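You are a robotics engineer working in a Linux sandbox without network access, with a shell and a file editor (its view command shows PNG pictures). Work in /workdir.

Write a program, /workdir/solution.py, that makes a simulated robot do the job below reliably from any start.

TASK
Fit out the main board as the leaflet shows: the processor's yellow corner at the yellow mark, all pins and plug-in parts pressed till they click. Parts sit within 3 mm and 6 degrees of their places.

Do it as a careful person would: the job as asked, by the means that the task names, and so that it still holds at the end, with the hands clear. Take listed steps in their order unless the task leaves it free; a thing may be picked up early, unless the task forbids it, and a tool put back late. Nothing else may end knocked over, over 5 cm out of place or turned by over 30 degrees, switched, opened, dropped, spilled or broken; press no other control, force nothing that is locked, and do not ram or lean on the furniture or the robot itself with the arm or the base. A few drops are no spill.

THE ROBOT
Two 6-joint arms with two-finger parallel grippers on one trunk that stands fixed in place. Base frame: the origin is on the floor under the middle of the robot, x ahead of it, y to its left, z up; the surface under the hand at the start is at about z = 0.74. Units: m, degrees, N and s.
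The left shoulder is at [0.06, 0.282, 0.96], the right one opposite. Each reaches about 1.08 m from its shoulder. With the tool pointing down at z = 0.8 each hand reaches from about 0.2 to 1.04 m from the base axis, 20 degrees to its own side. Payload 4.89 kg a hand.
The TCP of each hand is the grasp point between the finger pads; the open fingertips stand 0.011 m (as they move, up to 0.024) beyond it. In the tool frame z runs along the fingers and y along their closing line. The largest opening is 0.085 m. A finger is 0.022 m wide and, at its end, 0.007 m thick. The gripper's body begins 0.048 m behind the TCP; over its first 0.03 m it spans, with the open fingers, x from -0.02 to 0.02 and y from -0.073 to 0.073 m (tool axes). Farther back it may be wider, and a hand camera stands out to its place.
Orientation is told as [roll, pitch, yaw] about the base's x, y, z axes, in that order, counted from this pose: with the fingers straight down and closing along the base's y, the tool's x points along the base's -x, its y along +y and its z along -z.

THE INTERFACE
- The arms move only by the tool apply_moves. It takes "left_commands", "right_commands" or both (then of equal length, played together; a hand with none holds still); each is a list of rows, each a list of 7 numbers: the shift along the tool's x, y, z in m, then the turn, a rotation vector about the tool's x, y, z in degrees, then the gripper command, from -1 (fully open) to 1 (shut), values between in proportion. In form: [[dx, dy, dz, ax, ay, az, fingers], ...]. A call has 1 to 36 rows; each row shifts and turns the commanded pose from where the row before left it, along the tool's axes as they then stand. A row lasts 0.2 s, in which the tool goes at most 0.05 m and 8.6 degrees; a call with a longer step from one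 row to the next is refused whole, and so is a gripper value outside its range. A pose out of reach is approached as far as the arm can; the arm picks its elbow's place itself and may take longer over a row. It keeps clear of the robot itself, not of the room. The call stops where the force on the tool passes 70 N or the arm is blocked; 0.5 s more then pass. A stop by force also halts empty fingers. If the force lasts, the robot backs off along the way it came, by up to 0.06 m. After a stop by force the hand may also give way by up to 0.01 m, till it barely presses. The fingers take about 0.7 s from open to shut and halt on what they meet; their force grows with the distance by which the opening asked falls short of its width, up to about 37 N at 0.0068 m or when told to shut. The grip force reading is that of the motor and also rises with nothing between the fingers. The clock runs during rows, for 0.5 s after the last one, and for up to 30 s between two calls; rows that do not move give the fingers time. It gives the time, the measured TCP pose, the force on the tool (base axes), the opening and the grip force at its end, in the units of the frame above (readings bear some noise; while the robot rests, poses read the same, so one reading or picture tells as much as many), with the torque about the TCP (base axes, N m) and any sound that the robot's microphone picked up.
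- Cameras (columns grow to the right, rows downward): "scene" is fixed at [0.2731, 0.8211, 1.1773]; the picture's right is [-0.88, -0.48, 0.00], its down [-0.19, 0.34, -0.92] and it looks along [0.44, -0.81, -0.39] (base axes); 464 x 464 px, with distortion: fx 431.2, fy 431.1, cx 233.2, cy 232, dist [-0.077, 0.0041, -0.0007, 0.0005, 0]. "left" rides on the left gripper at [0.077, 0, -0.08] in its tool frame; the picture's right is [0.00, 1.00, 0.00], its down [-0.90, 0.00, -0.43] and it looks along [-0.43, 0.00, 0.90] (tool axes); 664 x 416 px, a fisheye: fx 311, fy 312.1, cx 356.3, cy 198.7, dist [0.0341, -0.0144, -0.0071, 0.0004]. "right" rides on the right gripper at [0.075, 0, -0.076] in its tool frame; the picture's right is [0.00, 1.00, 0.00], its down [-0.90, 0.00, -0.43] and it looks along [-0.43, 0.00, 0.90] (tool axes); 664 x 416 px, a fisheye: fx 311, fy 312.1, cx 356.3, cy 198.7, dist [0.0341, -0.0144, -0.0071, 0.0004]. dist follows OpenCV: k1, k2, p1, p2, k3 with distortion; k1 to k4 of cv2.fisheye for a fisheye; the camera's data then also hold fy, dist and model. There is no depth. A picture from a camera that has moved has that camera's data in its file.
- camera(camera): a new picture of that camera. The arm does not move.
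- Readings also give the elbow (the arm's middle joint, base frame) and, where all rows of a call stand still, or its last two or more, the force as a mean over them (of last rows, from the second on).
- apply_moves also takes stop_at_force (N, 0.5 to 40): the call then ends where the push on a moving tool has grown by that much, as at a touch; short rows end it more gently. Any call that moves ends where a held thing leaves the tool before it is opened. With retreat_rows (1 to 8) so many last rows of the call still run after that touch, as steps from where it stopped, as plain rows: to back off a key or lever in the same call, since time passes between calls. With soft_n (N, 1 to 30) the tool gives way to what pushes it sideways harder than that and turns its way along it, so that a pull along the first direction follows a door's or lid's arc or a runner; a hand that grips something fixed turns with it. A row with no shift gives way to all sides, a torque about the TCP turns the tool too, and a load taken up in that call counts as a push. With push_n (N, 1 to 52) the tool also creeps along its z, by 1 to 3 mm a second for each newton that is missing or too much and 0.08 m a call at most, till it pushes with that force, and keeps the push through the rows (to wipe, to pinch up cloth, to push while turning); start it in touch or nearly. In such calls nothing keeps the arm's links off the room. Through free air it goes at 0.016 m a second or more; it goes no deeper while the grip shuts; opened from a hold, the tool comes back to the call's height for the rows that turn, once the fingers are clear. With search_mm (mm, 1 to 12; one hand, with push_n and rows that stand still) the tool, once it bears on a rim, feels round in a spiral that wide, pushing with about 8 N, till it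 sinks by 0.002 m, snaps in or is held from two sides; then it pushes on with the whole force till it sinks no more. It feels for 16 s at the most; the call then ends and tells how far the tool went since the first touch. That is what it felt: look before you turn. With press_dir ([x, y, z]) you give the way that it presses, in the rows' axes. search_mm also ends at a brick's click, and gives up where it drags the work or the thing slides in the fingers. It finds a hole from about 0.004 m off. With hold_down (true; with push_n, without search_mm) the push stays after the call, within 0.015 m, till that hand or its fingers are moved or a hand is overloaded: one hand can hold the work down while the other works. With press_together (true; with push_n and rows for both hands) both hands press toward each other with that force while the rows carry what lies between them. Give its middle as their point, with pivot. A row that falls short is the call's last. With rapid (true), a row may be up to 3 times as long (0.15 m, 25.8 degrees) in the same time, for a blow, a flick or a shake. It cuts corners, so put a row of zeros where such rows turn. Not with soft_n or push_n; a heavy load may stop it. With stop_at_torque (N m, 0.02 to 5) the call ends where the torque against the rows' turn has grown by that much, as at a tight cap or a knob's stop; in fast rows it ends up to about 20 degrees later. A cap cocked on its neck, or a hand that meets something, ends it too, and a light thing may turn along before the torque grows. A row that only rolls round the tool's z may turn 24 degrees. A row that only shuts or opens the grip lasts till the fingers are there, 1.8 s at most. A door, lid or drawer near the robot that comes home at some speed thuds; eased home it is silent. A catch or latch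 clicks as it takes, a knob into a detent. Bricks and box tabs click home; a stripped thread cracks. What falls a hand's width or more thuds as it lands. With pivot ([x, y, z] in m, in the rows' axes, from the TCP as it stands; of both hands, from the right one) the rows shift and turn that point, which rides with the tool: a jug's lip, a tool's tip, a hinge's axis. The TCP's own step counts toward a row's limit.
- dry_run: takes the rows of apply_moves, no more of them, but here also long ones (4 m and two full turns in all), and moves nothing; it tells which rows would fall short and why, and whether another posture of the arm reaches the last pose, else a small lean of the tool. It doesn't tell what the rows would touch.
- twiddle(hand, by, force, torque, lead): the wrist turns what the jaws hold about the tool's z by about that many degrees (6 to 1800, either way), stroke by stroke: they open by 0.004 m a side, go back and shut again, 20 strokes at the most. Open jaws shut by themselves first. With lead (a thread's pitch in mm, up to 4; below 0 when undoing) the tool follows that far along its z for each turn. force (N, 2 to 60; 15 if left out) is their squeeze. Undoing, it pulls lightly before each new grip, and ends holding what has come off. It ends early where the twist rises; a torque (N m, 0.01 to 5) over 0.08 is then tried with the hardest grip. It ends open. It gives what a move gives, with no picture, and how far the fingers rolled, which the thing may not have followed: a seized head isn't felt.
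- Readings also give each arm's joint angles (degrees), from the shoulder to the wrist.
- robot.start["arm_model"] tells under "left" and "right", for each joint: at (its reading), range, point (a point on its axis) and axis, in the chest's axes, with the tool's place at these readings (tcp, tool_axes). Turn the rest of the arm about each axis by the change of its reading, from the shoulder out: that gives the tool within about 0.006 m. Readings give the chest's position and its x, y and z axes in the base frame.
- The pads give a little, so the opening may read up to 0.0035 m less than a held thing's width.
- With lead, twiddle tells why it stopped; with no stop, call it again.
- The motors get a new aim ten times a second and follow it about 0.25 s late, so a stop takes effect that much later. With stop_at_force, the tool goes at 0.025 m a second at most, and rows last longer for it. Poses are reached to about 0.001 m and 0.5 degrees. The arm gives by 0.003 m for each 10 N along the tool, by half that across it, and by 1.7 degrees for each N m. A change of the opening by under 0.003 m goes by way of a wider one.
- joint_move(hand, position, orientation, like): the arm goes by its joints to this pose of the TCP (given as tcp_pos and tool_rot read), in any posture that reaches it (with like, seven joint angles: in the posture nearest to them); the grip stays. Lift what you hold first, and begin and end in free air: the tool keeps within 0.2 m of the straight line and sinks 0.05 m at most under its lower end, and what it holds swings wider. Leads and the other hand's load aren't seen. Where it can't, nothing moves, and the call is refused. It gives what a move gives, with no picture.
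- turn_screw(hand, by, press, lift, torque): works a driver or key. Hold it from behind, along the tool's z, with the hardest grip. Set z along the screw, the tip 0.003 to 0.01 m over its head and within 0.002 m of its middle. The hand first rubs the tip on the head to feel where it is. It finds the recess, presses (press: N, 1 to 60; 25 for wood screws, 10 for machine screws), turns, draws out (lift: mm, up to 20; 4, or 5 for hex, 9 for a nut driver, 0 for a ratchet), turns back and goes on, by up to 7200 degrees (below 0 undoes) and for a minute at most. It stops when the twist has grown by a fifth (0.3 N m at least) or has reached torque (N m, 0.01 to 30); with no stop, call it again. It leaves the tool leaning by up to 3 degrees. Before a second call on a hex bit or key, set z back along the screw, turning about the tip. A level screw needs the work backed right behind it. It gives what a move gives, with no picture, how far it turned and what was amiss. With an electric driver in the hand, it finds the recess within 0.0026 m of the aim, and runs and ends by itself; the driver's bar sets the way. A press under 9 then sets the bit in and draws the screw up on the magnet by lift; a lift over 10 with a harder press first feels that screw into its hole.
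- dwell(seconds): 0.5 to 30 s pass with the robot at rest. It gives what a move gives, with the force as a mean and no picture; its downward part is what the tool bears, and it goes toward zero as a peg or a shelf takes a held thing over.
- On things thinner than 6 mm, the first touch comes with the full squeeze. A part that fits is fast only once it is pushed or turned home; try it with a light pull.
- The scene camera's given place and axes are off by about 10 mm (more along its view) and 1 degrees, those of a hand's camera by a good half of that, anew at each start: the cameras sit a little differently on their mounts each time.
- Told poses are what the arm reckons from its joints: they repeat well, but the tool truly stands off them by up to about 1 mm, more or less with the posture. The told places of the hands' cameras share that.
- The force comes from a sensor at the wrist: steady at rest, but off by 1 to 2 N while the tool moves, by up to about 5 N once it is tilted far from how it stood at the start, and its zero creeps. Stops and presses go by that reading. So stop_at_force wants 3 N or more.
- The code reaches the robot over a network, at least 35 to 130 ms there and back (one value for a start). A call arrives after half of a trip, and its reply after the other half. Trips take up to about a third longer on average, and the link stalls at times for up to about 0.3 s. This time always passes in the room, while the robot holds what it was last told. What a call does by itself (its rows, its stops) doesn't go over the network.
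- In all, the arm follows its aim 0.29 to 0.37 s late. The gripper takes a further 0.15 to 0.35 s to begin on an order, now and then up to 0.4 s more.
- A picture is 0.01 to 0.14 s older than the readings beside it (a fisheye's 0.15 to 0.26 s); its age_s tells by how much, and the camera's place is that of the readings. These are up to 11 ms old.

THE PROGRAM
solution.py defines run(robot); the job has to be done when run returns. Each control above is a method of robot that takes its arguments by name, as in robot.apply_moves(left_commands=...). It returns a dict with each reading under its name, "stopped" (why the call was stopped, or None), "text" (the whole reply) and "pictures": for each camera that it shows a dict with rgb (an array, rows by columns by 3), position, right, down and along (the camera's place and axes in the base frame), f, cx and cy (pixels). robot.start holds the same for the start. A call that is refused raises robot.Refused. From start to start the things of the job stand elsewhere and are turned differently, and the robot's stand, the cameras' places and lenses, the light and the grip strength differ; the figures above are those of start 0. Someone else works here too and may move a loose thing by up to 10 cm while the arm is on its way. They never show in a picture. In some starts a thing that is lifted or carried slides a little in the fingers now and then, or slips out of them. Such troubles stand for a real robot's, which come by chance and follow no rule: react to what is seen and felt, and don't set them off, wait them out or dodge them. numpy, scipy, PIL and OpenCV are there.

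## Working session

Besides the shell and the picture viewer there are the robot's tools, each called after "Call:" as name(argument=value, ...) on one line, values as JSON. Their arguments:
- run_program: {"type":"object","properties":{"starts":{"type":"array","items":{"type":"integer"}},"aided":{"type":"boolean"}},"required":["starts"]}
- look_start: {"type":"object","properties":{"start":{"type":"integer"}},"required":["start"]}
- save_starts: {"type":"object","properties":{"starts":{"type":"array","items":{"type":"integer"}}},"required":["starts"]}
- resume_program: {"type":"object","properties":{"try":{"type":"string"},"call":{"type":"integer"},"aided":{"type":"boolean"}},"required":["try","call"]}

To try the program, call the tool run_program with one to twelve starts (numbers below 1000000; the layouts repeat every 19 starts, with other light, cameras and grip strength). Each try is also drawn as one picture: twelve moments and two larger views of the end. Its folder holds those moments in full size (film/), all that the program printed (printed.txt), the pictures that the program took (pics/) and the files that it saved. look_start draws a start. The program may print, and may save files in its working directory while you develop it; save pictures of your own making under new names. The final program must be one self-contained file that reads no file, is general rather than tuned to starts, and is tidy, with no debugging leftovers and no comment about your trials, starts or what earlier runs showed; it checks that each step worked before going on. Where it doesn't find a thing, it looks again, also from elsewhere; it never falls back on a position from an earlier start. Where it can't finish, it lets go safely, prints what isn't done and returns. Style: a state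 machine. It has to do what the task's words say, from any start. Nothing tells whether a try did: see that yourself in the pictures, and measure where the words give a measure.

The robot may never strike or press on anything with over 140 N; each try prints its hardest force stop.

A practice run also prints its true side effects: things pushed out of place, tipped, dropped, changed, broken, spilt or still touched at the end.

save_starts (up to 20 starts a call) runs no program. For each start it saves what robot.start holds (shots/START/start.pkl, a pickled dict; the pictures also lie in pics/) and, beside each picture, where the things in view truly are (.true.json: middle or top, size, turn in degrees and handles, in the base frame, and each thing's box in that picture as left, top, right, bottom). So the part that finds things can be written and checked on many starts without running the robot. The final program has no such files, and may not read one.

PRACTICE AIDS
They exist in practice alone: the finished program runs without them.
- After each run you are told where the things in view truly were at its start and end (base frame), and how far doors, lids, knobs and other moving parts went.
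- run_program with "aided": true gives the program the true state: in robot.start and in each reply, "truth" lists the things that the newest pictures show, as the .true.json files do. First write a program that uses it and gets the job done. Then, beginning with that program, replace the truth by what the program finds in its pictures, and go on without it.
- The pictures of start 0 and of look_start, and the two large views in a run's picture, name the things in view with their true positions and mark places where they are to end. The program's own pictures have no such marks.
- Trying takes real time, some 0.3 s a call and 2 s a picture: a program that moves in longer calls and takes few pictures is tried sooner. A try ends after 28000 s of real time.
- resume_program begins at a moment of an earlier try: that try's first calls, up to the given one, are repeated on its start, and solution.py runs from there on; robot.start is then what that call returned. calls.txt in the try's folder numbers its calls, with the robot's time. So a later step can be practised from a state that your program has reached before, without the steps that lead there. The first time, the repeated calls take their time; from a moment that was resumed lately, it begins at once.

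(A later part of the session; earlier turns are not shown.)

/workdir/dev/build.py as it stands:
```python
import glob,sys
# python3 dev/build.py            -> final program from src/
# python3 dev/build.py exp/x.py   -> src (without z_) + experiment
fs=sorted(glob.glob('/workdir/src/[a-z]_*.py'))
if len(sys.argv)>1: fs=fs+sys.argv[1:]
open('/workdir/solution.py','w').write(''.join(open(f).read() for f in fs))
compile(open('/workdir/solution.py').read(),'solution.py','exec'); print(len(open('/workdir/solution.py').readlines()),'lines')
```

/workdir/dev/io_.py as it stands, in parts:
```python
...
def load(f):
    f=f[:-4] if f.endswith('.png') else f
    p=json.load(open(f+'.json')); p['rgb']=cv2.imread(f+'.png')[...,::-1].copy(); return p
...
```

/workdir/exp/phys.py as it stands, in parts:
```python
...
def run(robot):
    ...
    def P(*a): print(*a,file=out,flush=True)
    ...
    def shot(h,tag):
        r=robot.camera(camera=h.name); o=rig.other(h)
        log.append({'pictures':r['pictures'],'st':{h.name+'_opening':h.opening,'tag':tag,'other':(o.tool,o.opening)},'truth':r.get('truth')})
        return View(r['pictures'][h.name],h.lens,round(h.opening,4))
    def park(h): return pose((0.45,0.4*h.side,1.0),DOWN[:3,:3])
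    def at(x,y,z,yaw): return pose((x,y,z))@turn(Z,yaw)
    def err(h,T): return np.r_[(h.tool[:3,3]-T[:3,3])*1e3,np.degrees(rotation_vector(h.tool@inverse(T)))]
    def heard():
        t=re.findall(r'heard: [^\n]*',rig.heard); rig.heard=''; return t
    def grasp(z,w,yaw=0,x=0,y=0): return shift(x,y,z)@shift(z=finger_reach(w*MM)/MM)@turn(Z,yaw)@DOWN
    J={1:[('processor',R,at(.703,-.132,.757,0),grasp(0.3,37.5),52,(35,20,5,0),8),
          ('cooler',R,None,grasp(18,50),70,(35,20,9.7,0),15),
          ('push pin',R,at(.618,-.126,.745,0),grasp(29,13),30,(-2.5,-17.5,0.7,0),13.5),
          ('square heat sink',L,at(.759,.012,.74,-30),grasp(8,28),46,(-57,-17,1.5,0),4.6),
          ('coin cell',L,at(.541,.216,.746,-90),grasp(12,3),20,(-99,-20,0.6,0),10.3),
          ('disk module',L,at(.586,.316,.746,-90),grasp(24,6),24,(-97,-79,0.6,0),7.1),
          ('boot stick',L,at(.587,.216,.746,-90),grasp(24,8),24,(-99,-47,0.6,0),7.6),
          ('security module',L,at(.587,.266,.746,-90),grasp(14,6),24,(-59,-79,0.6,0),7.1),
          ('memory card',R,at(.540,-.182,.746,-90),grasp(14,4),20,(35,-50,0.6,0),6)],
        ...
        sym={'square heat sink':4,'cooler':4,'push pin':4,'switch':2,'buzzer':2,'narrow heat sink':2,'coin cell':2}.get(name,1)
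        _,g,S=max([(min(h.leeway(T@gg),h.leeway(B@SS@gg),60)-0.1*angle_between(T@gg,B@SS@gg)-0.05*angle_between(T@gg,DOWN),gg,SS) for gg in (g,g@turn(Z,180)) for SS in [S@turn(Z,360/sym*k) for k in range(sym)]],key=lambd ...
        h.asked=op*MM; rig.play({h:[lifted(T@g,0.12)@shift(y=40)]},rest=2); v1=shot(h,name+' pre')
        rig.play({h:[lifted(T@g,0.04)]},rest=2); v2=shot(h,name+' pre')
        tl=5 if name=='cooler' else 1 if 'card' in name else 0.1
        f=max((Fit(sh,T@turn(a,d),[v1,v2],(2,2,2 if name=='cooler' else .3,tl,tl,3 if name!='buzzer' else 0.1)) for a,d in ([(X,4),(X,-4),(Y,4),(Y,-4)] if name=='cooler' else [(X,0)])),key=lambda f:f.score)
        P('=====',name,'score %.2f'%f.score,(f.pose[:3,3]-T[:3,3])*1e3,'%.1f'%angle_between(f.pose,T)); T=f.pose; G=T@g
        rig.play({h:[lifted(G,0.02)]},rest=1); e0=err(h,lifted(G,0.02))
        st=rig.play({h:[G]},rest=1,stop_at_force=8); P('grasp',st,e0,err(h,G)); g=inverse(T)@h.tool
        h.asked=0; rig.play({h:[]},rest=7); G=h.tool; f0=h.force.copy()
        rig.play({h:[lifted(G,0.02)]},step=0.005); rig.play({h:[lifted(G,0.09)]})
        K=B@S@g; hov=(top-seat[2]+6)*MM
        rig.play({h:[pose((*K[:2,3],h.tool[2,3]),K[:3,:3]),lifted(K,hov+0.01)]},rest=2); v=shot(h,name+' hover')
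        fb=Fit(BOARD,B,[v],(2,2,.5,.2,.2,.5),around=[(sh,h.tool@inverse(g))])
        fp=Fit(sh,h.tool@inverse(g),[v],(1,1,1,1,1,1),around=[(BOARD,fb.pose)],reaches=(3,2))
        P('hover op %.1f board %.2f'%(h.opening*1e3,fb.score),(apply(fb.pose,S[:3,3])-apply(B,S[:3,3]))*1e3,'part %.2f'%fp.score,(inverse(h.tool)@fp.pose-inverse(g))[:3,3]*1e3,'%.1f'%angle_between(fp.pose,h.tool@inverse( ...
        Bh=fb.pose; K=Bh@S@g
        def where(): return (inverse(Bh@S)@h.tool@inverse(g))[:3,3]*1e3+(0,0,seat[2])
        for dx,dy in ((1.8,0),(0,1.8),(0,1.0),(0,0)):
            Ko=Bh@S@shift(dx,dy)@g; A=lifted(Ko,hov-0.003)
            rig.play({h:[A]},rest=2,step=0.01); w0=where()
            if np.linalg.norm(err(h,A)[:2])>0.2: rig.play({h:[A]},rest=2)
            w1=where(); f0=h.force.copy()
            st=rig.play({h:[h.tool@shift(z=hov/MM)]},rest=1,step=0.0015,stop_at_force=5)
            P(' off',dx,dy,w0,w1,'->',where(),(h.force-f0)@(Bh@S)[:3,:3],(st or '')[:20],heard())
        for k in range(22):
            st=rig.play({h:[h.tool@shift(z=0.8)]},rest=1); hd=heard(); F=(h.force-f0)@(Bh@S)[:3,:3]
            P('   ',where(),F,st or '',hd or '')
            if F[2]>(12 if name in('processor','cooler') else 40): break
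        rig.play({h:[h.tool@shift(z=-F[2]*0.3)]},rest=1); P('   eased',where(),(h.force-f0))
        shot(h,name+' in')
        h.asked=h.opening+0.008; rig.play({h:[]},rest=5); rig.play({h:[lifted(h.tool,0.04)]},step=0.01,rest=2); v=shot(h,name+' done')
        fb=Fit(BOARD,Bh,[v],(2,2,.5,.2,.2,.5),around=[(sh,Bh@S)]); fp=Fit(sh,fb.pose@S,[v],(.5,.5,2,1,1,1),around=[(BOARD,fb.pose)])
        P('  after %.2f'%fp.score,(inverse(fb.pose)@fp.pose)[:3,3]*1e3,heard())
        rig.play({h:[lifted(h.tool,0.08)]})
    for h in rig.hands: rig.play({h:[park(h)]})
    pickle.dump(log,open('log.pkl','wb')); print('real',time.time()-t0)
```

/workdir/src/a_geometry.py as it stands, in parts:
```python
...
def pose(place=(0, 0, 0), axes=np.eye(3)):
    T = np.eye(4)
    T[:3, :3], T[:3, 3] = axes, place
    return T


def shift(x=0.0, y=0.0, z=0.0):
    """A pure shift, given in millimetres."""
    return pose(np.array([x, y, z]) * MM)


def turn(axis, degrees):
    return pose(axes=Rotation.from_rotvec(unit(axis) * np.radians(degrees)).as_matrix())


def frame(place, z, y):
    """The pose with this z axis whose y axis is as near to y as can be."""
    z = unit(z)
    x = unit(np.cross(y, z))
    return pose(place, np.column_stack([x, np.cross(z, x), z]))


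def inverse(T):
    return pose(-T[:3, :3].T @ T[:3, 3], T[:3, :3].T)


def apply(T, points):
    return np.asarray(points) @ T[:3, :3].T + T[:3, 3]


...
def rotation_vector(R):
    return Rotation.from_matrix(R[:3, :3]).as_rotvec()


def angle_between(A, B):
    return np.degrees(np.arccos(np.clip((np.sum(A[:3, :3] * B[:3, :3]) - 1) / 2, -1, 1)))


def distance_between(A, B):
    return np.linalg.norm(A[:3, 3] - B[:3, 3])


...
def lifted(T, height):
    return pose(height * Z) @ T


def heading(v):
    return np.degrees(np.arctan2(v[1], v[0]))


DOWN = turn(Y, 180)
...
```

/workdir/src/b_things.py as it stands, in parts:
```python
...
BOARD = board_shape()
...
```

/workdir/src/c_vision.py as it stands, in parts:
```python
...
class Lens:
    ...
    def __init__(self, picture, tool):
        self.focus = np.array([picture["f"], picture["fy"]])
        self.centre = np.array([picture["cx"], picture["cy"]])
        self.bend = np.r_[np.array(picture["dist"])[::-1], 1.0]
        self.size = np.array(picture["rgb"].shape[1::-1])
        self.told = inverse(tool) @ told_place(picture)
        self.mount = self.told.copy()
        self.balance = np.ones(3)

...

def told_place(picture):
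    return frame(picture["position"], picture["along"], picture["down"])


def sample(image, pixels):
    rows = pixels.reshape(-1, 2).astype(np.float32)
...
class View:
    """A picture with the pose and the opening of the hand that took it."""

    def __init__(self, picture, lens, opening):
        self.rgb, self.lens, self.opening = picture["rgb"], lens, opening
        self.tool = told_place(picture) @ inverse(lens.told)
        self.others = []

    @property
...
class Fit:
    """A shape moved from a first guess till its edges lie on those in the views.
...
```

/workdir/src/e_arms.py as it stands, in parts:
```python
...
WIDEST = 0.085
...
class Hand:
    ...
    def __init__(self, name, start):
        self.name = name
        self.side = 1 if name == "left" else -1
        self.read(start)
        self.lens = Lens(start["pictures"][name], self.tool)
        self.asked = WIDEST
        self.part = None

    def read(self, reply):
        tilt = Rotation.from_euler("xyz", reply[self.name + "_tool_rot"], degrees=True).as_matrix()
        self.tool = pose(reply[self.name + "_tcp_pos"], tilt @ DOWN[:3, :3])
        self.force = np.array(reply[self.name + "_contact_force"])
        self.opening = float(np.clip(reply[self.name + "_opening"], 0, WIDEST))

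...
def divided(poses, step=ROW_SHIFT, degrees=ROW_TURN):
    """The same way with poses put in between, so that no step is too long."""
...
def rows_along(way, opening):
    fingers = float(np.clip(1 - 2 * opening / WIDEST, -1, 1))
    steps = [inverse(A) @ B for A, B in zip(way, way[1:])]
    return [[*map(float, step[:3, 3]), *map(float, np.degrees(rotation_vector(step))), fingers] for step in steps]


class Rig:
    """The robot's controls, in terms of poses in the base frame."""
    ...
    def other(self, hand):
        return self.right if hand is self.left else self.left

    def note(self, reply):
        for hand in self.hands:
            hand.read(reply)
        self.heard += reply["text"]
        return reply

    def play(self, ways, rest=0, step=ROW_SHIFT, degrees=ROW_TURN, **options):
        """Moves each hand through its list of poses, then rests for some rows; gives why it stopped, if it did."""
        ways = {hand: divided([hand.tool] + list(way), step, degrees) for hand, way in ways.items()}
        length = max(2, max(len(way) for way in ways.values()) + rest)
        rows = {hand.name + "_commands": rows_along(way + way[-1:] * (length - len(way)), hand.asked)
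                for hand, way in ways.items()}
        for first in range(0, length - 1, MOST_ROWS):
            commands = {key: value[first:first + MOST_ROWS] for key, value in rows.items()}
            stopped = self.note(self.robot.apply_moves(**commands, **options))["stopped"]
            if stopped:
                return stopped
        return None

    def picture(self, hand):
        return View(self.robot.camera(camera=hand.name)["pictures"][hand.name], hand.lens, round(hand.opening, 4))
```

```bash
cd /workdir && head -c 1200 runs/010_start1/calls.txt; ls runs/010_start1 runs/004_start0 | head -30; cat > /tmp/a.py <<'E'
exec(open('/workdir/dev/lib.py').read())
for run,s in (('004_start0',0),('005_start6',6),('006_start6',6)):
  try: V,lens=logviews(run,s)
  except Exception as e: print(run,e); continue
  for v in V[:60:4]:
    try: T=toolpose(v.st,v.hand)
    except Exception as e: print(e); break
    print(run,v.hand,T[:3,3],'%.0f'%heading(T[:3,0]),(v.tool[:3,3]-T[:3,3])*1e3,np.degrees(rotation_vector(v.tool@inverse(T))))
E
python3 /tmp/a.py
```

```text
1 1.5 s apply_moves
2 3.8 s apply_moves
3 3.9 s camera
4 5.5 s apply_moves
5 5.6 s camera
6 6.8 s apply_moves
7 8.5 s apply_moves
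8 11.2 s apply_moves
9 13.0 s apply_moves
10 14.1 s apply_moves
11 17.8 s apply_moves
12 17.9 s camera
13 19.6 s apply_moves
14 21.0 s apply_moves
15 22.4 s apply_moves
16 23.7 s apply_moves
17 25.1 s apply_moves
18 26.6 s apply_moves
19 28.0 s apply_moves
20 29.3 s apply_moves
21 30.8 s apply_moves
22 32.1 s apply_moves
23 33.4 s apply_moves
24 34.9 s apply_moves
25 36.0 s apply_moves
26 37.1 s apply_moves
27 38.2 s apply_moves
28 39.3 s apply_moves
29 40.5 s apply_moves
30 41.6 s apply_moves
31 42.7 s apply_moves
32 43.8 s apply_moves
33 45.0 s apply_moves
34 45.1 s camera
35 47.6 s apply_moves
36 49.8 s apply_moves
37 49.9 s camera
38 51.2 s apply_moves
39 52.1 s apply_moves
40 55.6 s apply_moves
41 55.8 s camera
42 57.3 s apply_moves
43 57.5 s camera
44 62.2 s apply_moves
45 63.9 s apply_moves
46 66.7 s apply_moves
47 68.4 s apply_moves
48 69.5 s apply_moves
49 72.2 s apply_moves
50 72.4 s camera
51 74.6 s apply_moves
52 76.3 s apply_moves
53 77.6 s apply_moves
54 79.3 s apply_moves
55 80.6 s apply_moves
56 82.0 s apply_moves
57 83.8 s apply_moves
58runs/004_start0:
ba.pkl
calls.txt
film
film.png
pics
printed.txt
solution.py

runs/010_start1:
calls.txt
film
film.png
log.pkl
out.txt
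pics
printed.txt
solution.py
004_start0 [Errno 2] No such file or directory: '/workdir/runs/004_start0/log.pkl'
005_start6 right [0.64 0.04 0.85] -180 [ 0.3  -0.05 -0.2 ] [-0.01  0.02  0.06]
005_start6 right [ 0.62 -0.04  0.81] 180 [-0.17  0.3  -0.36] [-0.05 -0.    0.  ]
005_start6 right [0.74 0.04 0.81] 180 [ 0.03 -0.06 -0.  ] [ 0.03 -0.   -0.03]
005_start6 right [0.66 0.04 0.83] -90 [ 0.84  0.45 -0.54] [ 0.05 -0.14 -0.01]
005_start6 right [0.56 0.18 0.81] -90 [ 0.9   0.13 -0.01] [ 0.   -0.13 -0.02]
005_start6 right [0.63 0.02 0.85] 120 [-0.02  0.36 -0.05] [0.12 0.03 0.01]
005_start6 right [ 0.35 -0.1   0.85] 180 [-0.19  0.03 -0.18] [-0.   -0.07  0.03]
005_start6 right [ 0.35 -0.1   0.85] 180 [-0.19  0.03 -0.18] [-0.   -0.07  0.03]
005_start6 left [0.58 0.04 0.85] -180 [-0.27 -0.05  0.82] [-0.01 -0.04 -0.13]
005_start6 left [0.62 0.04 0.81] -180 [0.01 0.25 0.  ] [-0.08 -0.04 -0.01]
005_start6 left [ 0.74 -0.04  0.81] -180 [-0.28 -0.13  0.38] [-0.07  0.02  0.01]
005_start6 left [0.66 0.04 0.83] 90 [-1.17 -0.47  0.07] [ 0.14  0.06 -0.04]
005_start6 left [0.68 0.06 0.81] 90 [-1.52 -0.32  0.08] [ 0.22  0.04 -0.04]
005_start6 left [0.6  0.   0.85] -120 [-0.8   0.87  0.68] [-0.03 -0.13 -0.06]
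005_start6 left [0.35 0.1  0.85] -180 [-0.28  0.24  0.22] [ 0.01  0.03 -0.09]
006_start6 left [0.45 0.2  1.08] 90 [-1.45  0.09  0.88] [ 0.18 -0.11 -0.05]
006_start6 left [0.45 0.12 1.1 ] 89 [-1.78  0.21  0.85] [ 0.21 -0.09 -0.05]
006_start6 left [0.45 0.12 1.1 ] 89 [-1.79  0.2   0.84] [ 0.21 -0.09 -0.05]
```

```bash
cd /workdir && cat > exp/noise.py <<'E'

import os,pickle,time
def run(robot):
    s=int(os.getcwd().split('start')[-1])%19
    M=pickle.load(open('/workdir/dev/mounts.pkl','rb')); B=M[s,'right'][1]
    rig=Rig(robot); log=[]; L,R=rig.left,rig.right
    aim={h:h.tool.copy() for h in rig.hands}
    def go(h,T,tag,rest=2,**k):
        way=divided([aim[h],T]); way+=way[-1:]*rest; aim[h]=T
        r=robot.apply_moves(**{h.name+'_commands':rows_along(way,0.03)},**k); rig.note(r)
        p=robot.camera(camera=h.name)['pictures']
        log.append({'pictures':p,'st':{h.name+'_opening':h.opening,'tag':tag,'aim':T,'read':h.tool,'text':r['text'],'own':list(r.get('pictures',{}))}})
    for h in (L,R):
        o=rig.other(h); go(o,pose((0.45,0.45*o.side,1.0),DOWN[:3,:3]),'park')
        T=pose((B[0,3]+0.03,B[1,3],0.84),DOWN[:3,:3]); go(h,T,'first')
        for d in ((0.2,0,0),(0.2,0,0),(0.2,0,0),(-0.4,0,0),(0,0.5,0),(0,-0.5,0),(0,0,1),(3,0,0),(-3,0,0),(0,0,-20),(0,0,20)):
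            T=T@shift(*d); go(h,T,str(d))
        for yaw in (-90,-45,45,90,135):
            go(h,T@turn(Z,yaw*h.side),'yaw %d'%yaw)
        go(h,T,'back',rest=0)
    pickle.dump(log,open('log.pkl','wb'))
E
python3 dev/build.py exp/noise.py
```

```text
826 lines
```

Call:
run_program(starts=[1], aided=true)

```text
start 1: the program ran to its end; ended at 83 s after 76 calls; force stops 0; side effects: none; picture: runs/011_start1/film.png
truly, at the start (base frame, m): main board middle [0.579, 0.036, 0.759], turned -92.0 degrees; processor middle [0.703, -0.132, 0.759], turned 0.0 degrees; finned cooler middle [0.683, -0.272, 0.761], turned 0.0 degrees; push pin middle [0.618, -0.126, 0.766], turned 90.0 degrees; push pin middle [0.504, -0.155, 0.747], turned -71.0 degrees; push pin middle [0.654, -0.161, 0.751], turned -138.0 degrees; push pin middle [0.604, -0.224, 0.751], turned -53.0 degrees; memory card middle [0.54, -0.182, 0.761], turned -90.0 degrees; memory card middle [0.575, -0.183, 0.761], turned -90.0 degrees; sound card middle [0.771, 0.335, 0.742], turned -56.0 degrees; network card middle [0.713, 0.204, 0.75], turned 148.0 degrees; square heat sink middle [0.759, 0.012, 0.75], turned -30.0 degrees; narrow heat sink middle [0.625, 0.349, 0.755], turned 152.0 degrees; disk module middle [0.586, 0.316, 0.766], turned -90.0 degrees; security module middle [0.587, 0.266, 0.76], turned -90.0 degrees; boot stick middle [0.587, 0.216, 0.766], turned -90.0 degrees
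truly, at the end (base frame, m): main board middle [0.579, 0.036, 0.759], turned -92.0 degrees; processor middle [0.703, -0.132, 0.759], turned 0.0 degrees; finned cooler middle [0.683, -0.272, 0.761], turned 0.0 degrees; push pin middle [0.618, -0.126, 0.766], turned 90.0 degrees; push pin middle [0.504, -0.155, 0.747], turned -71.0 degrees; push pin middle [0.654, -0.161, 0.751], turned -138.0 degrees; push pin middle [0.604, -0.224, 0.751], turned -53.0 degrees; memory card middle [0.54, -0.182, 0.761], turned -90.0 degrees; memory card middle [0.575, -0.183, 0.761], turned -90.0 degrees; sound card middle [0.771, 0.335, 0.742], turned -56.0 degrees; network card middle [0.713, 0.204, 0.75], turned 148.0 degrees; square heat sink middle [0.759, 0.012, 0.75], turned -30.0 degrees; narrow heat sink middle [0.625, 0.349, 0.755], turned 152.0 degrees; disk module middle [0.586, 0.316, 0.766], turned -90.0 degrees; security module middle [0.587, 0.266, 0.76], turned -90.0 degrees; boot stick middle [0.587, 0.216, 0.766], turned -90.0 degrees
```

```bash
cd /workdir && cat > /tmp/a.py <<'E'
exec(open('/workdir/dev/lib.py').read())
V,lens=logviews('011_start1',1); M=pickle.load(open('/workdir/dev/mounts.pkl','rb')); B=M[1,'right'][1]
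for h in lens: lens[h].mount=M[1,h][0]
d=lambda A,T:np.r_[(A[:3,3]-T[:3,3])*1e3,np.degrees(rotation_vector(A@inverse(T)))]
for v in V:
    if v.st['tag']=='park': continue
    T=v.st['aim']; f=Fit(BOARD,B,[v],(3,3,2,1.5,1.5,1),centre=T[:3,3],reaches=(8,4,2,2)); true=B@inverse(f.pose)@v.tool
    print(v.hand[0],'%-12s'%v.st['tag'],'read',d(v.st['read'],T),'cam',d(v.tool,T),'seen',d(true,T))
print(V[1].st['text'],V[1].st['own'])
E
python3 /tmp/a.py
```

```text
l first        read [-0.21 -0.17  0.1   0.   -0.2   0.1 ] cam [-0.25  0.05  0.06  0.09 -0.19  0.07] seen [ 0.   -1.21  0.14  0.11 -0.23  0.  ]
l (0.2, 0, 0)  read [-0.01 -0.27  0.1   0.   -0.2   0.1 ] cam [ 0.07  0.04  0.07  0.09 -0.2   0.07] seen [ 0.1  -1.19 -0.01  0.06 -0.27  0.01]
l (0.2, 0, 0)  read [ 0.19 -0.17  0.1   0.   -0.2   0.1 ] cam [ 0.27  0.04  0.07  0.09 -0.2   0.07] seen [ 0.28 -1.18 -0.02  0.06 -0.27  0.  ]
l (0.2, 0, 0)  read [ 0.39 -0.27  0.1   0.   -0.2   0.1 ] cam [ 0.47  0.04  0.07  0.09 -0.2   0.07] seen [ 0.49 -1.19 -0.02  0.06 -0.27  0.  ]
l (-0.4, 0, 0) read [-0.01 -0.17  0.1   0.   -0.2   0.1 ] cam [ 0.07  0.05  0.07  0.09 -0.2   0.07] seen [ 0.11 -1.19 -0.03  0.07 -0.27  0.01]
l (0, 0.5, 0)  read [-0.41  0.23  0.1   0.   -0.2   0.  ] cam [-0.17  0.53  0.24  0.1  -0.18  0.05] seen [-0.22 -0.74 -0.02  0.07 -0.29 -0.01]
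l (0, -0.5, 0) read [-0.31 -0.47  0.1   0.   -0.2   0.  ] cam [-0.14  0.01  0.16  0.09 -0.19  0.05] seen [ 0.   -1.22 -0.09  0.07 -0.29 -0.  ]
l (0, 0, 1)    read [-0.21 -0.27  0.    0.   -0.2   0.  ] cam [-0.05  0.05  0.16  0.1  -0.19  0.07] seen [ 0.06 -1.23 -0.11  0.09 -0.25  0.  ]
l (3, 0, 0)    read [-0.41  0.03  0.1   0.   -0.2   0.  ] cam [-0.46  0.23  0.35  0.09 -0.18  0.06] seen [-0.39 -1.15  0.11  0.06 -0.28 -0.01]
l (-3, 0, 0)   read [-0.21 -0.27  0.2   0.   -0.2   0.  ] cam [-0.06 -0.05  0.34  0.1  -0.18  0.06] seen [-0.04 -1.22  0.07  0.07 -0.26 -0.  ]
l (0, 0, -20)  read [ 0.09 -0.37  0.3   0.   -0.2   0.  ] cam [-0.14 -0.19  0.76  0.07 -0.19  0.06] seen [ 0.19 -1.29  0.34  0.07 -0.29 -0.  ]
l (0, 0, 20)   read [-0.51 -0.27  0.3   0.   -0.2   0.  ] cam [-0.14  0.14  0.36  0.09 -0.19  0.07] seen [-0.24 -1.14  0.13  0.08 -0.26  0.  ]
l yaw -90      read [-0.51 -0.07  0.5   0.    0.    0.1 ] cam [ 0.67  2.44  0.71  0.01 -0.02  0.11] seen [ 0.42 -1.66  0.27  0.16 -0.07  0.09]
l yaw -45      read [-0.71 -0.17  0.4  -0.07 -0.07  0.1 ] cam [ 0.38  0.96  0.59 -0.02 -0.01  0.09] seen [-0.16 -1.45  0.18  0.03 -0.14 -0.01]
l yaw 45       read [-0.81 -0.17  0.3  -0.21  0.07  0.1 ] cam [-1.52  0.3   0.38 -0.07  0.09  0.14] seen [-0.34 -0.47  0.05 -0.26  0.03  0.11]
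l yaw 90       read [-0.01 -0.07  0.4  -0.1   0.2   0.1 ] cam [-1.75  1.11  0.42 -0.01  0.16  0.14] seen [ 1.02 -0.29  0.23 -0.15  0.21  0.13]
l yaw 135      read [ 0.29 -0.17  0.4   0.07  0.21  0.3 ] cam [-1.77  2.36  0.25  0.11  0.16  0.35] seen [ 1.46 -0.57  0.24  0.05  0.29  0.32]
l back         read [-0.21 -0.07  0.1  -0.2  -0.1  -0.1 ] cam [-0.03  0.42  0.19 -0.1  -0.06 -0.13] seen [-0.09 -0.98 -0.1  -0.11 -0.14 -0.08]
r first        read [-0.11 -0.37  0.6   0.    0.2  -0.3 ] cam [ 0.06 -0.39  0.87 -0.04  0.19 -0.24] seen [-0.17  0.33  1.04 -0.06  0.23 -0.2 ]
r (0.2, 0, 0)  read [ 0.19 -0.67  0.6   0.    0.2  -0.3 ] cam [ 0.36 -0.4   0.77 -0.05  0.19 -0.24] seen [ 0.17 -0.32  1.07 -0.09  0.21 -0.25]
r (0.2, 0, 0)  read [ 0.39 -0.67  0.6   0.    0.2  -0.3 ] cam [ 0.46 -0.4   0.77 -0.05  0.19 -0.24] seen [ 0.36 -0.36  1.07 -0.06  0.21 -0.25]
r (0.2, 0, 0)  read [ 0.59 -0.67  0.6   0.    0.2  -0.3 ] cam [ 0.76 -0.4   0.77 -0.05  0.19 -0.24] seen [ 0.56 -0.37  1.06 -0.06  0.2  -0.24]
r (-0.4, 0, 0) read [ 0.19 -0.67  0.6   0.    0.2  -0.3 ] cam [ 0.26 -0.4   0.77 -0.05  0.19 -0.24] seen [ 0.15 -0.35  1.09 -0.07  0.2  -0.25]
r (0, 0.5, 0)  read [-0.41 -0.07  0.8   0.    0.2  -0.2 ] cam [ 0.04 -0.17  0.66 -0.04  0.21 -0.23] seen [-0.13  0.1   1.05 -0.06  0.2  -0.24]
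r (0, -0.5, 0) read [ 0.19 -0.47  0.6   0.    0.2  -0.3 ] cam [ 0.47 -0.58  0.99 -0.05  0.18 -0.22] seen [ 0.18 -0.33  1.1  -0.07  0.2  -0.23]
r (0, 0, 1)    read [ 0.29 -0.57  0.7   0.    0.2  -0.2 ] cam [ 0.15 -0.62  0.77 -0.07  0.2  -0.24] seen [ 0.15 -0.34  1.07 -0.07  0.2  -0.24]
r (3, 0, 0)    read [-0.01 -0.27  0.7   0.    0.2  -0.3 ] cam [-0.03 -0.49  0.89 -0.05  0.18 -0.24] seen [-0.03 -0.17  1.16 -0.07  0.2  -0.24]
r (-3, 0, 0)   read [ 0.09 -0.27  0.5   0.    0.2  -0.3 ] cam [ 0.18 -0.56  0.9  -0.05  0.18 -0.21] seen [ 0.12 -0.24  1.1  -0.09  0.2  -0.24]
r (0, 0, -20)  read [-0.21 -0.57  1.    0.    0.2  -0.3 ] cam [ 0.06 -0.7   1.17 -0.06  0.19 -0.23] seen [-0.06 -0.21  1.44 -0.09  0.2  -0.24]
r (0, 0, 20)   read [ 0.09 -0.47  0.9   0.    0.2  -0.3 ] cam [ 0.06 -0.4   1.08 -0.06  0.19 -0.23] seen [-0.09 -0.2   1.45 -0.05  0.19 -0.24]
r yaw -90      read [ 0.09 -0.37  1.    0.1   0.2   0.  ] cam [0.22 0.3  1.03 0.15 0.32 0.01] seen [0.75 0.52 1.62 0.14 0.18 0.05]
r yaw -45      read [ 0.09 -0.27  0.7  -0.07  0.21 -0.2 ] cam [ 0.04  0.16  0.77  0.01  0.27 -0.17] seen [ 0.17  0.46  1.29 -0.01  0.2  -0.12]
r yaw 45       read [-0.01 -0.17  0.7  -0.    0.14  0.1 ] cam [ 0.29 -0.53  1.13 -0.02  0.09  0.09] seen [-0.08 -0.53  1.25 -0.06  0.06  0.1 ]
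r yaw 90       read [-0.01 -0.17  0.8   0.    0.2  -0.2 ] cam [ 0.9  -0.49  0.98  0.03  0.09 -0.22] seen [ 0.42 -0.9   1.36 -0.01 -0.01 -0.21]
r yaw 135      read [ 0.09 -0.07  0.9  -0.07  0.21 -0.2 ] cam [ 1.18  0.16  1.1   0.06  0.12 -0.25] seen [ 1.2  -0.5   1.35 -0.07  0.07 -0.17]
r back         read [ 0.19 -0.67  0.4   0.    0.1  -0.3 ] cam [ 0.24 -0.71  0.65 -0.06  0.06 -0.24] seen [ 0.02 -0.36  0.94 -0.08  0.07 -0.32]
clock: 5.6
left_tcp_pos: [0.6097, 0.0339, 0.8401]
left_tool_rot: [0.0, -0.2, 0.1]
left_contact_force: [0.3, 0.4, 0.1]
left_mean force: [0.44, -0.18, 0.05]
left_moment: [-0.08, 0.03, 0.01]
left_opening: 0.0304
left_grip_force: 0.1
left_joint angles: [23.6, 34.3, 0.0, 91.5, 125.9, 90.1, 23.7]
left_elbow: [0.277, 0.3181, 1.311]
right_tcp_pos: [0.4496, -0.4499, 0.9995]
right_tool_rot: [0.1, 0.1, -0.3]
right_contact_force: [-0.3, 0.4, -0.8]
right_mean force: [-0.27, 0.41, -0.74]
right_moment: [-0.06, -0.03, -0.01]
right_opening: 0.0304
right_grip_force: 0.0
right_joint angles: [-24.4, -13.9, 0.0, 123.3, 109.3, 90.0, -24.2]
right_elbow: [-0.0299, -0.3721, 1.3732]
left joints allow a turn about the tool's z of: [190.0, -150.0]
chest position: [0.0001, -0.0002, 0.9601]
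chest axes: [[1.0, -0.0001, 0.0], [0.0001, 1.0, 0.0], [0.0, 0.0, 1.0]] []
```

```bash
cd /workdir && python3 - <<'E'
def edit(f,pairs):
    s=open(f).read()
    for a,b in pairs:
        assert a in s,(f,a)
        s=s.replace(a,b)
    open(f,'w').write(s)
edit('src/c_vision.py',[('''    def __init__(self, picture, lens, opening):
        self.rgb, self.lens, self.opening = picture["rgb"], lens, opening
        self.tool = told_place(picture) @ inverse(lens.told)
        self.others = []
''','''    def __init__(self, rgb, lens, tool, opening, others=()):
        self.rgb, self.lens, self.tool, self.opening, self.others = rgb, lens, tool, opening, list(others)
'''),('''inverse(tool) @ told_place(picture)''','''inverse(tool) @ frame(picture["position"], picture["along"], picture["down"])'''),
('''def told_place(picture):
    return frame(picture["position"], picture["along"], picture["down"])


''','')])
edit('dev/lib.py',[("v=View(p,lens[h],r['st'][h+'_opening'])","v=View(p['rgb'],lens[h],r['st'].get('read',told_place(p)@inverse(lens[h].told)),r['st'][h+'_opening'])"),
("v=View(p,lens[h],0.0853); v.tool=pose(c.p,c.R)@inverse(lens[h].mount)","v=View(p['rgb'],lens[h],pose(c.p,c.R)@inverse(lens[h].mount),0.0853)"),
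("def toolpose(","def told_place(p): return frame(p['position'],p['along'],p['down'])\ndef toolpose(")])
edit('src/e_arms.py',[('''        self.asked = WIDEST
''','''        self.aim, self.asked = self.tool, WIDEST
'''),
('''        ways = {hand: divided([hand.tool] + list(way), step, degrees) for hand, way in ways.items()}
''','''        ways = {hand: divided([hand.aim] + list(way), step, degrees) for hand, way in ways.items()}
'''),
('''            stopped = self.note(self.robot.apply_moves(**commands, **options))["stopped"]
            if stopped:
                return stopped
        return None
''','''            stopped = self.note(self.robot.apply_moves(**commands, **options))["stopped"]
            if stopped:
                break
        for hand, way in ways.items():
            arrived = distance_between(hand.tool, way[-1]) < 0.008 and angle_between(hand.tool, way[-1]) < 3
            hand.aim = way[-1] if arrived and not stopped and "push_n" not in options else hand.tool
        return stopped
'''),
('''        return View(self.robot.camera(camera=hand.name)["pictures"][hand.name], hand.lens, round(hand.opening, 4))''',
'''        rgb = self.robot.camera(camera=hand.name)["pictures"][hand.name]["rgb"]
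        return View(rgb, hand.lens, hand.tool, round(hand.opening, 4))''')])
E
cat > /tmp/edit.py <<'E'
def edit(f,*pairs):
    s=open('/workdir/'+f).read()
    for a,b in zip(pairs[::2],pairs[1::2]):
        assert s.count(a)==1,(f,s.count(a),a)
        s=s.replace(a,b)
    open('/workdir/'+f,'w').write(s)
E
cp /tmp/edit.py dev/edit.py
python3 - <<'E'
s=open('/workdir/exp/phys.py').read()
s=s.replace("'other':(o.tool,o.opening)}","'other':(o.tool,o.opening),'read':h.tool}").replace("View(r['pictures'][h.name],h.lens,round(h.opening,4))","View(r['pictures'][h.name]['rgb'],h.lens,h.tool,round(h.opening,4))")
s=s.replace("grasp(0.3,37.5)","grasp(-1.5,37.5)").replace("heard: [^\\n]*","heard: [a-z, ]*")
s=s.replace("g=inverse(T)@h.tool\n","g=inverse(T)@h.tool; g=g@shift(y=-g[:3,1]@g[:3,3]*1e3)\n")
a=s.index("        for dx,dy in"); b=s.index("        shot(h,name+' in')")
s=s[:a]+'''        def descend(dx,dy):
            lag=h.aim@inverse(h.tool); Ko=lag@Bh@S@shift(dx,dy)@g
            rig.play({h:[lifted(Ko,hov+0.004),lifted(Ko,hov-0.003)]},rest=1,step=0.005); w0=where(); f0=h.force.copy()
            st=rig.play({h:[lifted(Ko,-0.001)]},rest=1,step=0.0012,stop_at_force=4)
            hd=heard(); P(' off',dx,dy,w0,'->',where(),(h.force-f0)@(Bh@S)[:3,:3],(st or '')[:80],hd); return hd
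        def special(**k):
            t=rig.robot.apply_moves(**{h.name+'_commands':[[0,0,0,0,0,0,1]]*k.pop('n')},**k); rig.note(t); h.aim=h.tool
            P('   ',k,where(),h.force,t['clock'],t['stopped'],heard(),[l for l in t['text'].split('\\n') if not re.match(r'(left|right|chest|clock|truth|heard)',l)])
        hd=descend(0,0)
        if name not in('processor','cooler'):
            if not hd: special(n=8,push_n=14,soft_n=2)
            rig.play({h:[lifted(h.tool,hov+0.012)]},step=0.003); rig.play({h:[lifted(h.aim,-0.006)]},rest=1); P('  out',heard(),'%.1f'%(h.opening*1e3))
            hd=descend(1.3,-1.3)
            special(n=3,push_n=13,search_mm=3)
        else: special(n=6,push_n=5,soft_n=1)
'''+s[b:]
s=s.replace("rig.play({h:[lifted(h.tool,0.04)]},step=0.01,rest=2)","rig.play({h:[lifted(h.aim,0.04)]},step=0.01,rest=2)")
s=s.replace("P('  after %.2f'%fp.score,","P('  board moved',(apply(fb.pose,S[:3,3])-apply(Bh,S[:3,3]))*1e3,'after %.2f'%fp.score,")
open('/workdir/exp/phys2.py','w').write(s)
E
python3 dev/build.py exp/phys2.py
```

```text
880 lines
```

Call:
run_program(starts=[1,18], aided=true)

```text
start 1: the program ran to its end; ended at 357 s after 215 calls; force stops 0; side effects: none; picture: runs/012_start1/film.png
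truly, at the start (base frame, m): main board middle [0.579, 0.036, 0.759], turned -92.0 degrees; processor middle [0.703, -0.132, 0.759], turned 0.0 degrees; finned cooler middle [0.683, -0.272, 0.761], turned 0.0 degrees; push pin middle [0.618, -0.126, 0.766], turned 90.0 degrees; push pin middle [0.504, -0.155, 0.747], turned -71.0 degrees; push pin middle [0.654, -0.161, 0.751], turned -138.0 degrees; push pin middle [0.604, -0.224, 0.751], turned -53.0 degrees; memory card middle [0.54, -0.182, 0.761], turned -90.0 degrees; memory card middle [0.575, -0.183, 0.761], turned -90.0 degrees; sound card middle [0.771, 0.335, 0.742], turned -56.0 degrees; network card middle [0.713, 0.204, 0.75], turned 148.0 degrees; square heat sink middle [0.759, 0.012, 0.75], turned -30.0 degrees; narrow heat sink middle [0.625, 0.349, 0.755], turned 152.0 degrees; disk module middle [0.586, 0.316, 0.766], turned -90.0 degrees; security module middle [0.587, 0.266, 0.76], turned -90.0 degrees; boot stick middle [0.587, 0.216, 0.766], turned -90.0 degrees
truly, at the end (base frame, m): main board middle [0.576, 0.035, 0.759], turned -91.0 degrees; finned cooler middle [0.595, -0.002, 0.786], turned -1.0 degrees; push pin middle [0.558, 0.036, 0.786], turned 88.0 degrees; push pin middle [0.504, -0.155, 0.747], turned -71.0 degrees; push pin middle [0.652, -0.162, 0.752], turned -138.0 degrees; push pin middle [0.605, -0.225, 0.752], turned -53.0 degrees; memory card middle [0.525, 0.0, 0.777], turned -91.0 degrees; memory card middle [0.575, -0.183, 0.761], turned -90.0 degrees; sound card middle [0.771, 0.335, 0.742], turned -56.0 degrees; network card middle [0.713, 0.204, 0.75], turned 148.0 degrees; square heat sink middle [0.56, 0.091, 0.771], turned -1.0 degrees; narrow heat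 sink middle [0.625, 0.349, 0.755], turned 152.0 degrees; disk module middle [0.499, 0.132, 0.781], turned -92.0 degrees; security module middle [0.498, 0.094, 0.775], turned -91.0 degrees; boot stick middle [0.531, 0.133, 0.781], turned -92.0 degrees; start button block middle [0.388, 0.353, 0.752], turned -47.0 degrees
real 628.857382774353

start 18: the program ran to its end; ended at 216 s after 124 calls; force stops 0; side effects: none; picture: runs/012_start18/film.png
truly, at the start (base frame, m): main board middle [0.659, 0.047, 0.759], turned -91.0 degrees; processor middle [0.675, -0.131, 0.759], turned 1.0 degrees; finned cooler middle [0.749, -0.223, 0.761], turned 7.0 degrees; push pin middle [0.583, -0.176, 0.751], turned 24.0 degrees; push pin middle [0.629, -0.248, 0.751], turned 94.0 degrees; push pin middle [0.513, -0.297, 0.746], turned -61.0 degrees; push pin middle [0.627, -0.3, 0.746], turned 120.0 degrees; memory card middle [0.514, -0.187, 0.761], turned -89.0 degrees; memory card middle [0.549, -0.186, 0.761], turned -89.0 degrees; sound card middle [0.716, 0.321, 0.749], turned 109.0 degrees; network card middle [0.672, 0.267, 0.778], turned 180.0 degrees; square heat sink middle [0.428, 0.139, 0.75], turned -61.0 degrees; narrow heat sink middle [0.82, 0.33, 0.751], turned -177.0 degrees; disk module middle [0.578, 0.318, 0.766], turned -90.0 degrees; security module middle [0.578, 0.268, 0.76], turned -90.0 degrees; boot stick middle [0.578, 0.218, 0.766], turned -90.0 degrees
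truly, at the end (base frame, m): main board middle [0.656, 0.049, 0.759], turned -90.0 degrees; processor middle [0.675, -0.131, 0.759], turned 1.0 degrees; finned cooler middle [0.749, -0.223, 0.761], turned 7.0 degrees; push pin middle [0.582, -0.177, 0.752], turned 24.0 degrees; push pin middle [0.629, -0.25, 0.751], turned 94.0 degrees; push pin middle [0.513, -0.297, 0.746], turned -61.0 degrees; push pin middle [0.627, -0.3, 0.746], turned 120.0 degrees; memory card middle [0.606, 0.012, 0.777], turned -90.0 degrees; memory card middle [0.549, -0.186, 0.761], turned -89.0 degrees; sound card middle [0.716, 0.321, 0.749], turned 109.0 degrees; network card middle [0.714, 0.105, 0.793], turned -90.0 degrees; square heat sink middle [0.428, 0.139, 0.75], turned -61.0 degrees; narrow heat sink middle [0.679, -0.052, 0.772], turned -90.0 degrees; disk module middle [0.578, 0.318, 0.766], turned -90.0 degrees; security module middle [0.578, 0.268, 0.76], turned -90.0 degrees; boot stick middle [0.578, 0.218, 0.766], turned -90.0 degrees
real 318.62322974205017
```

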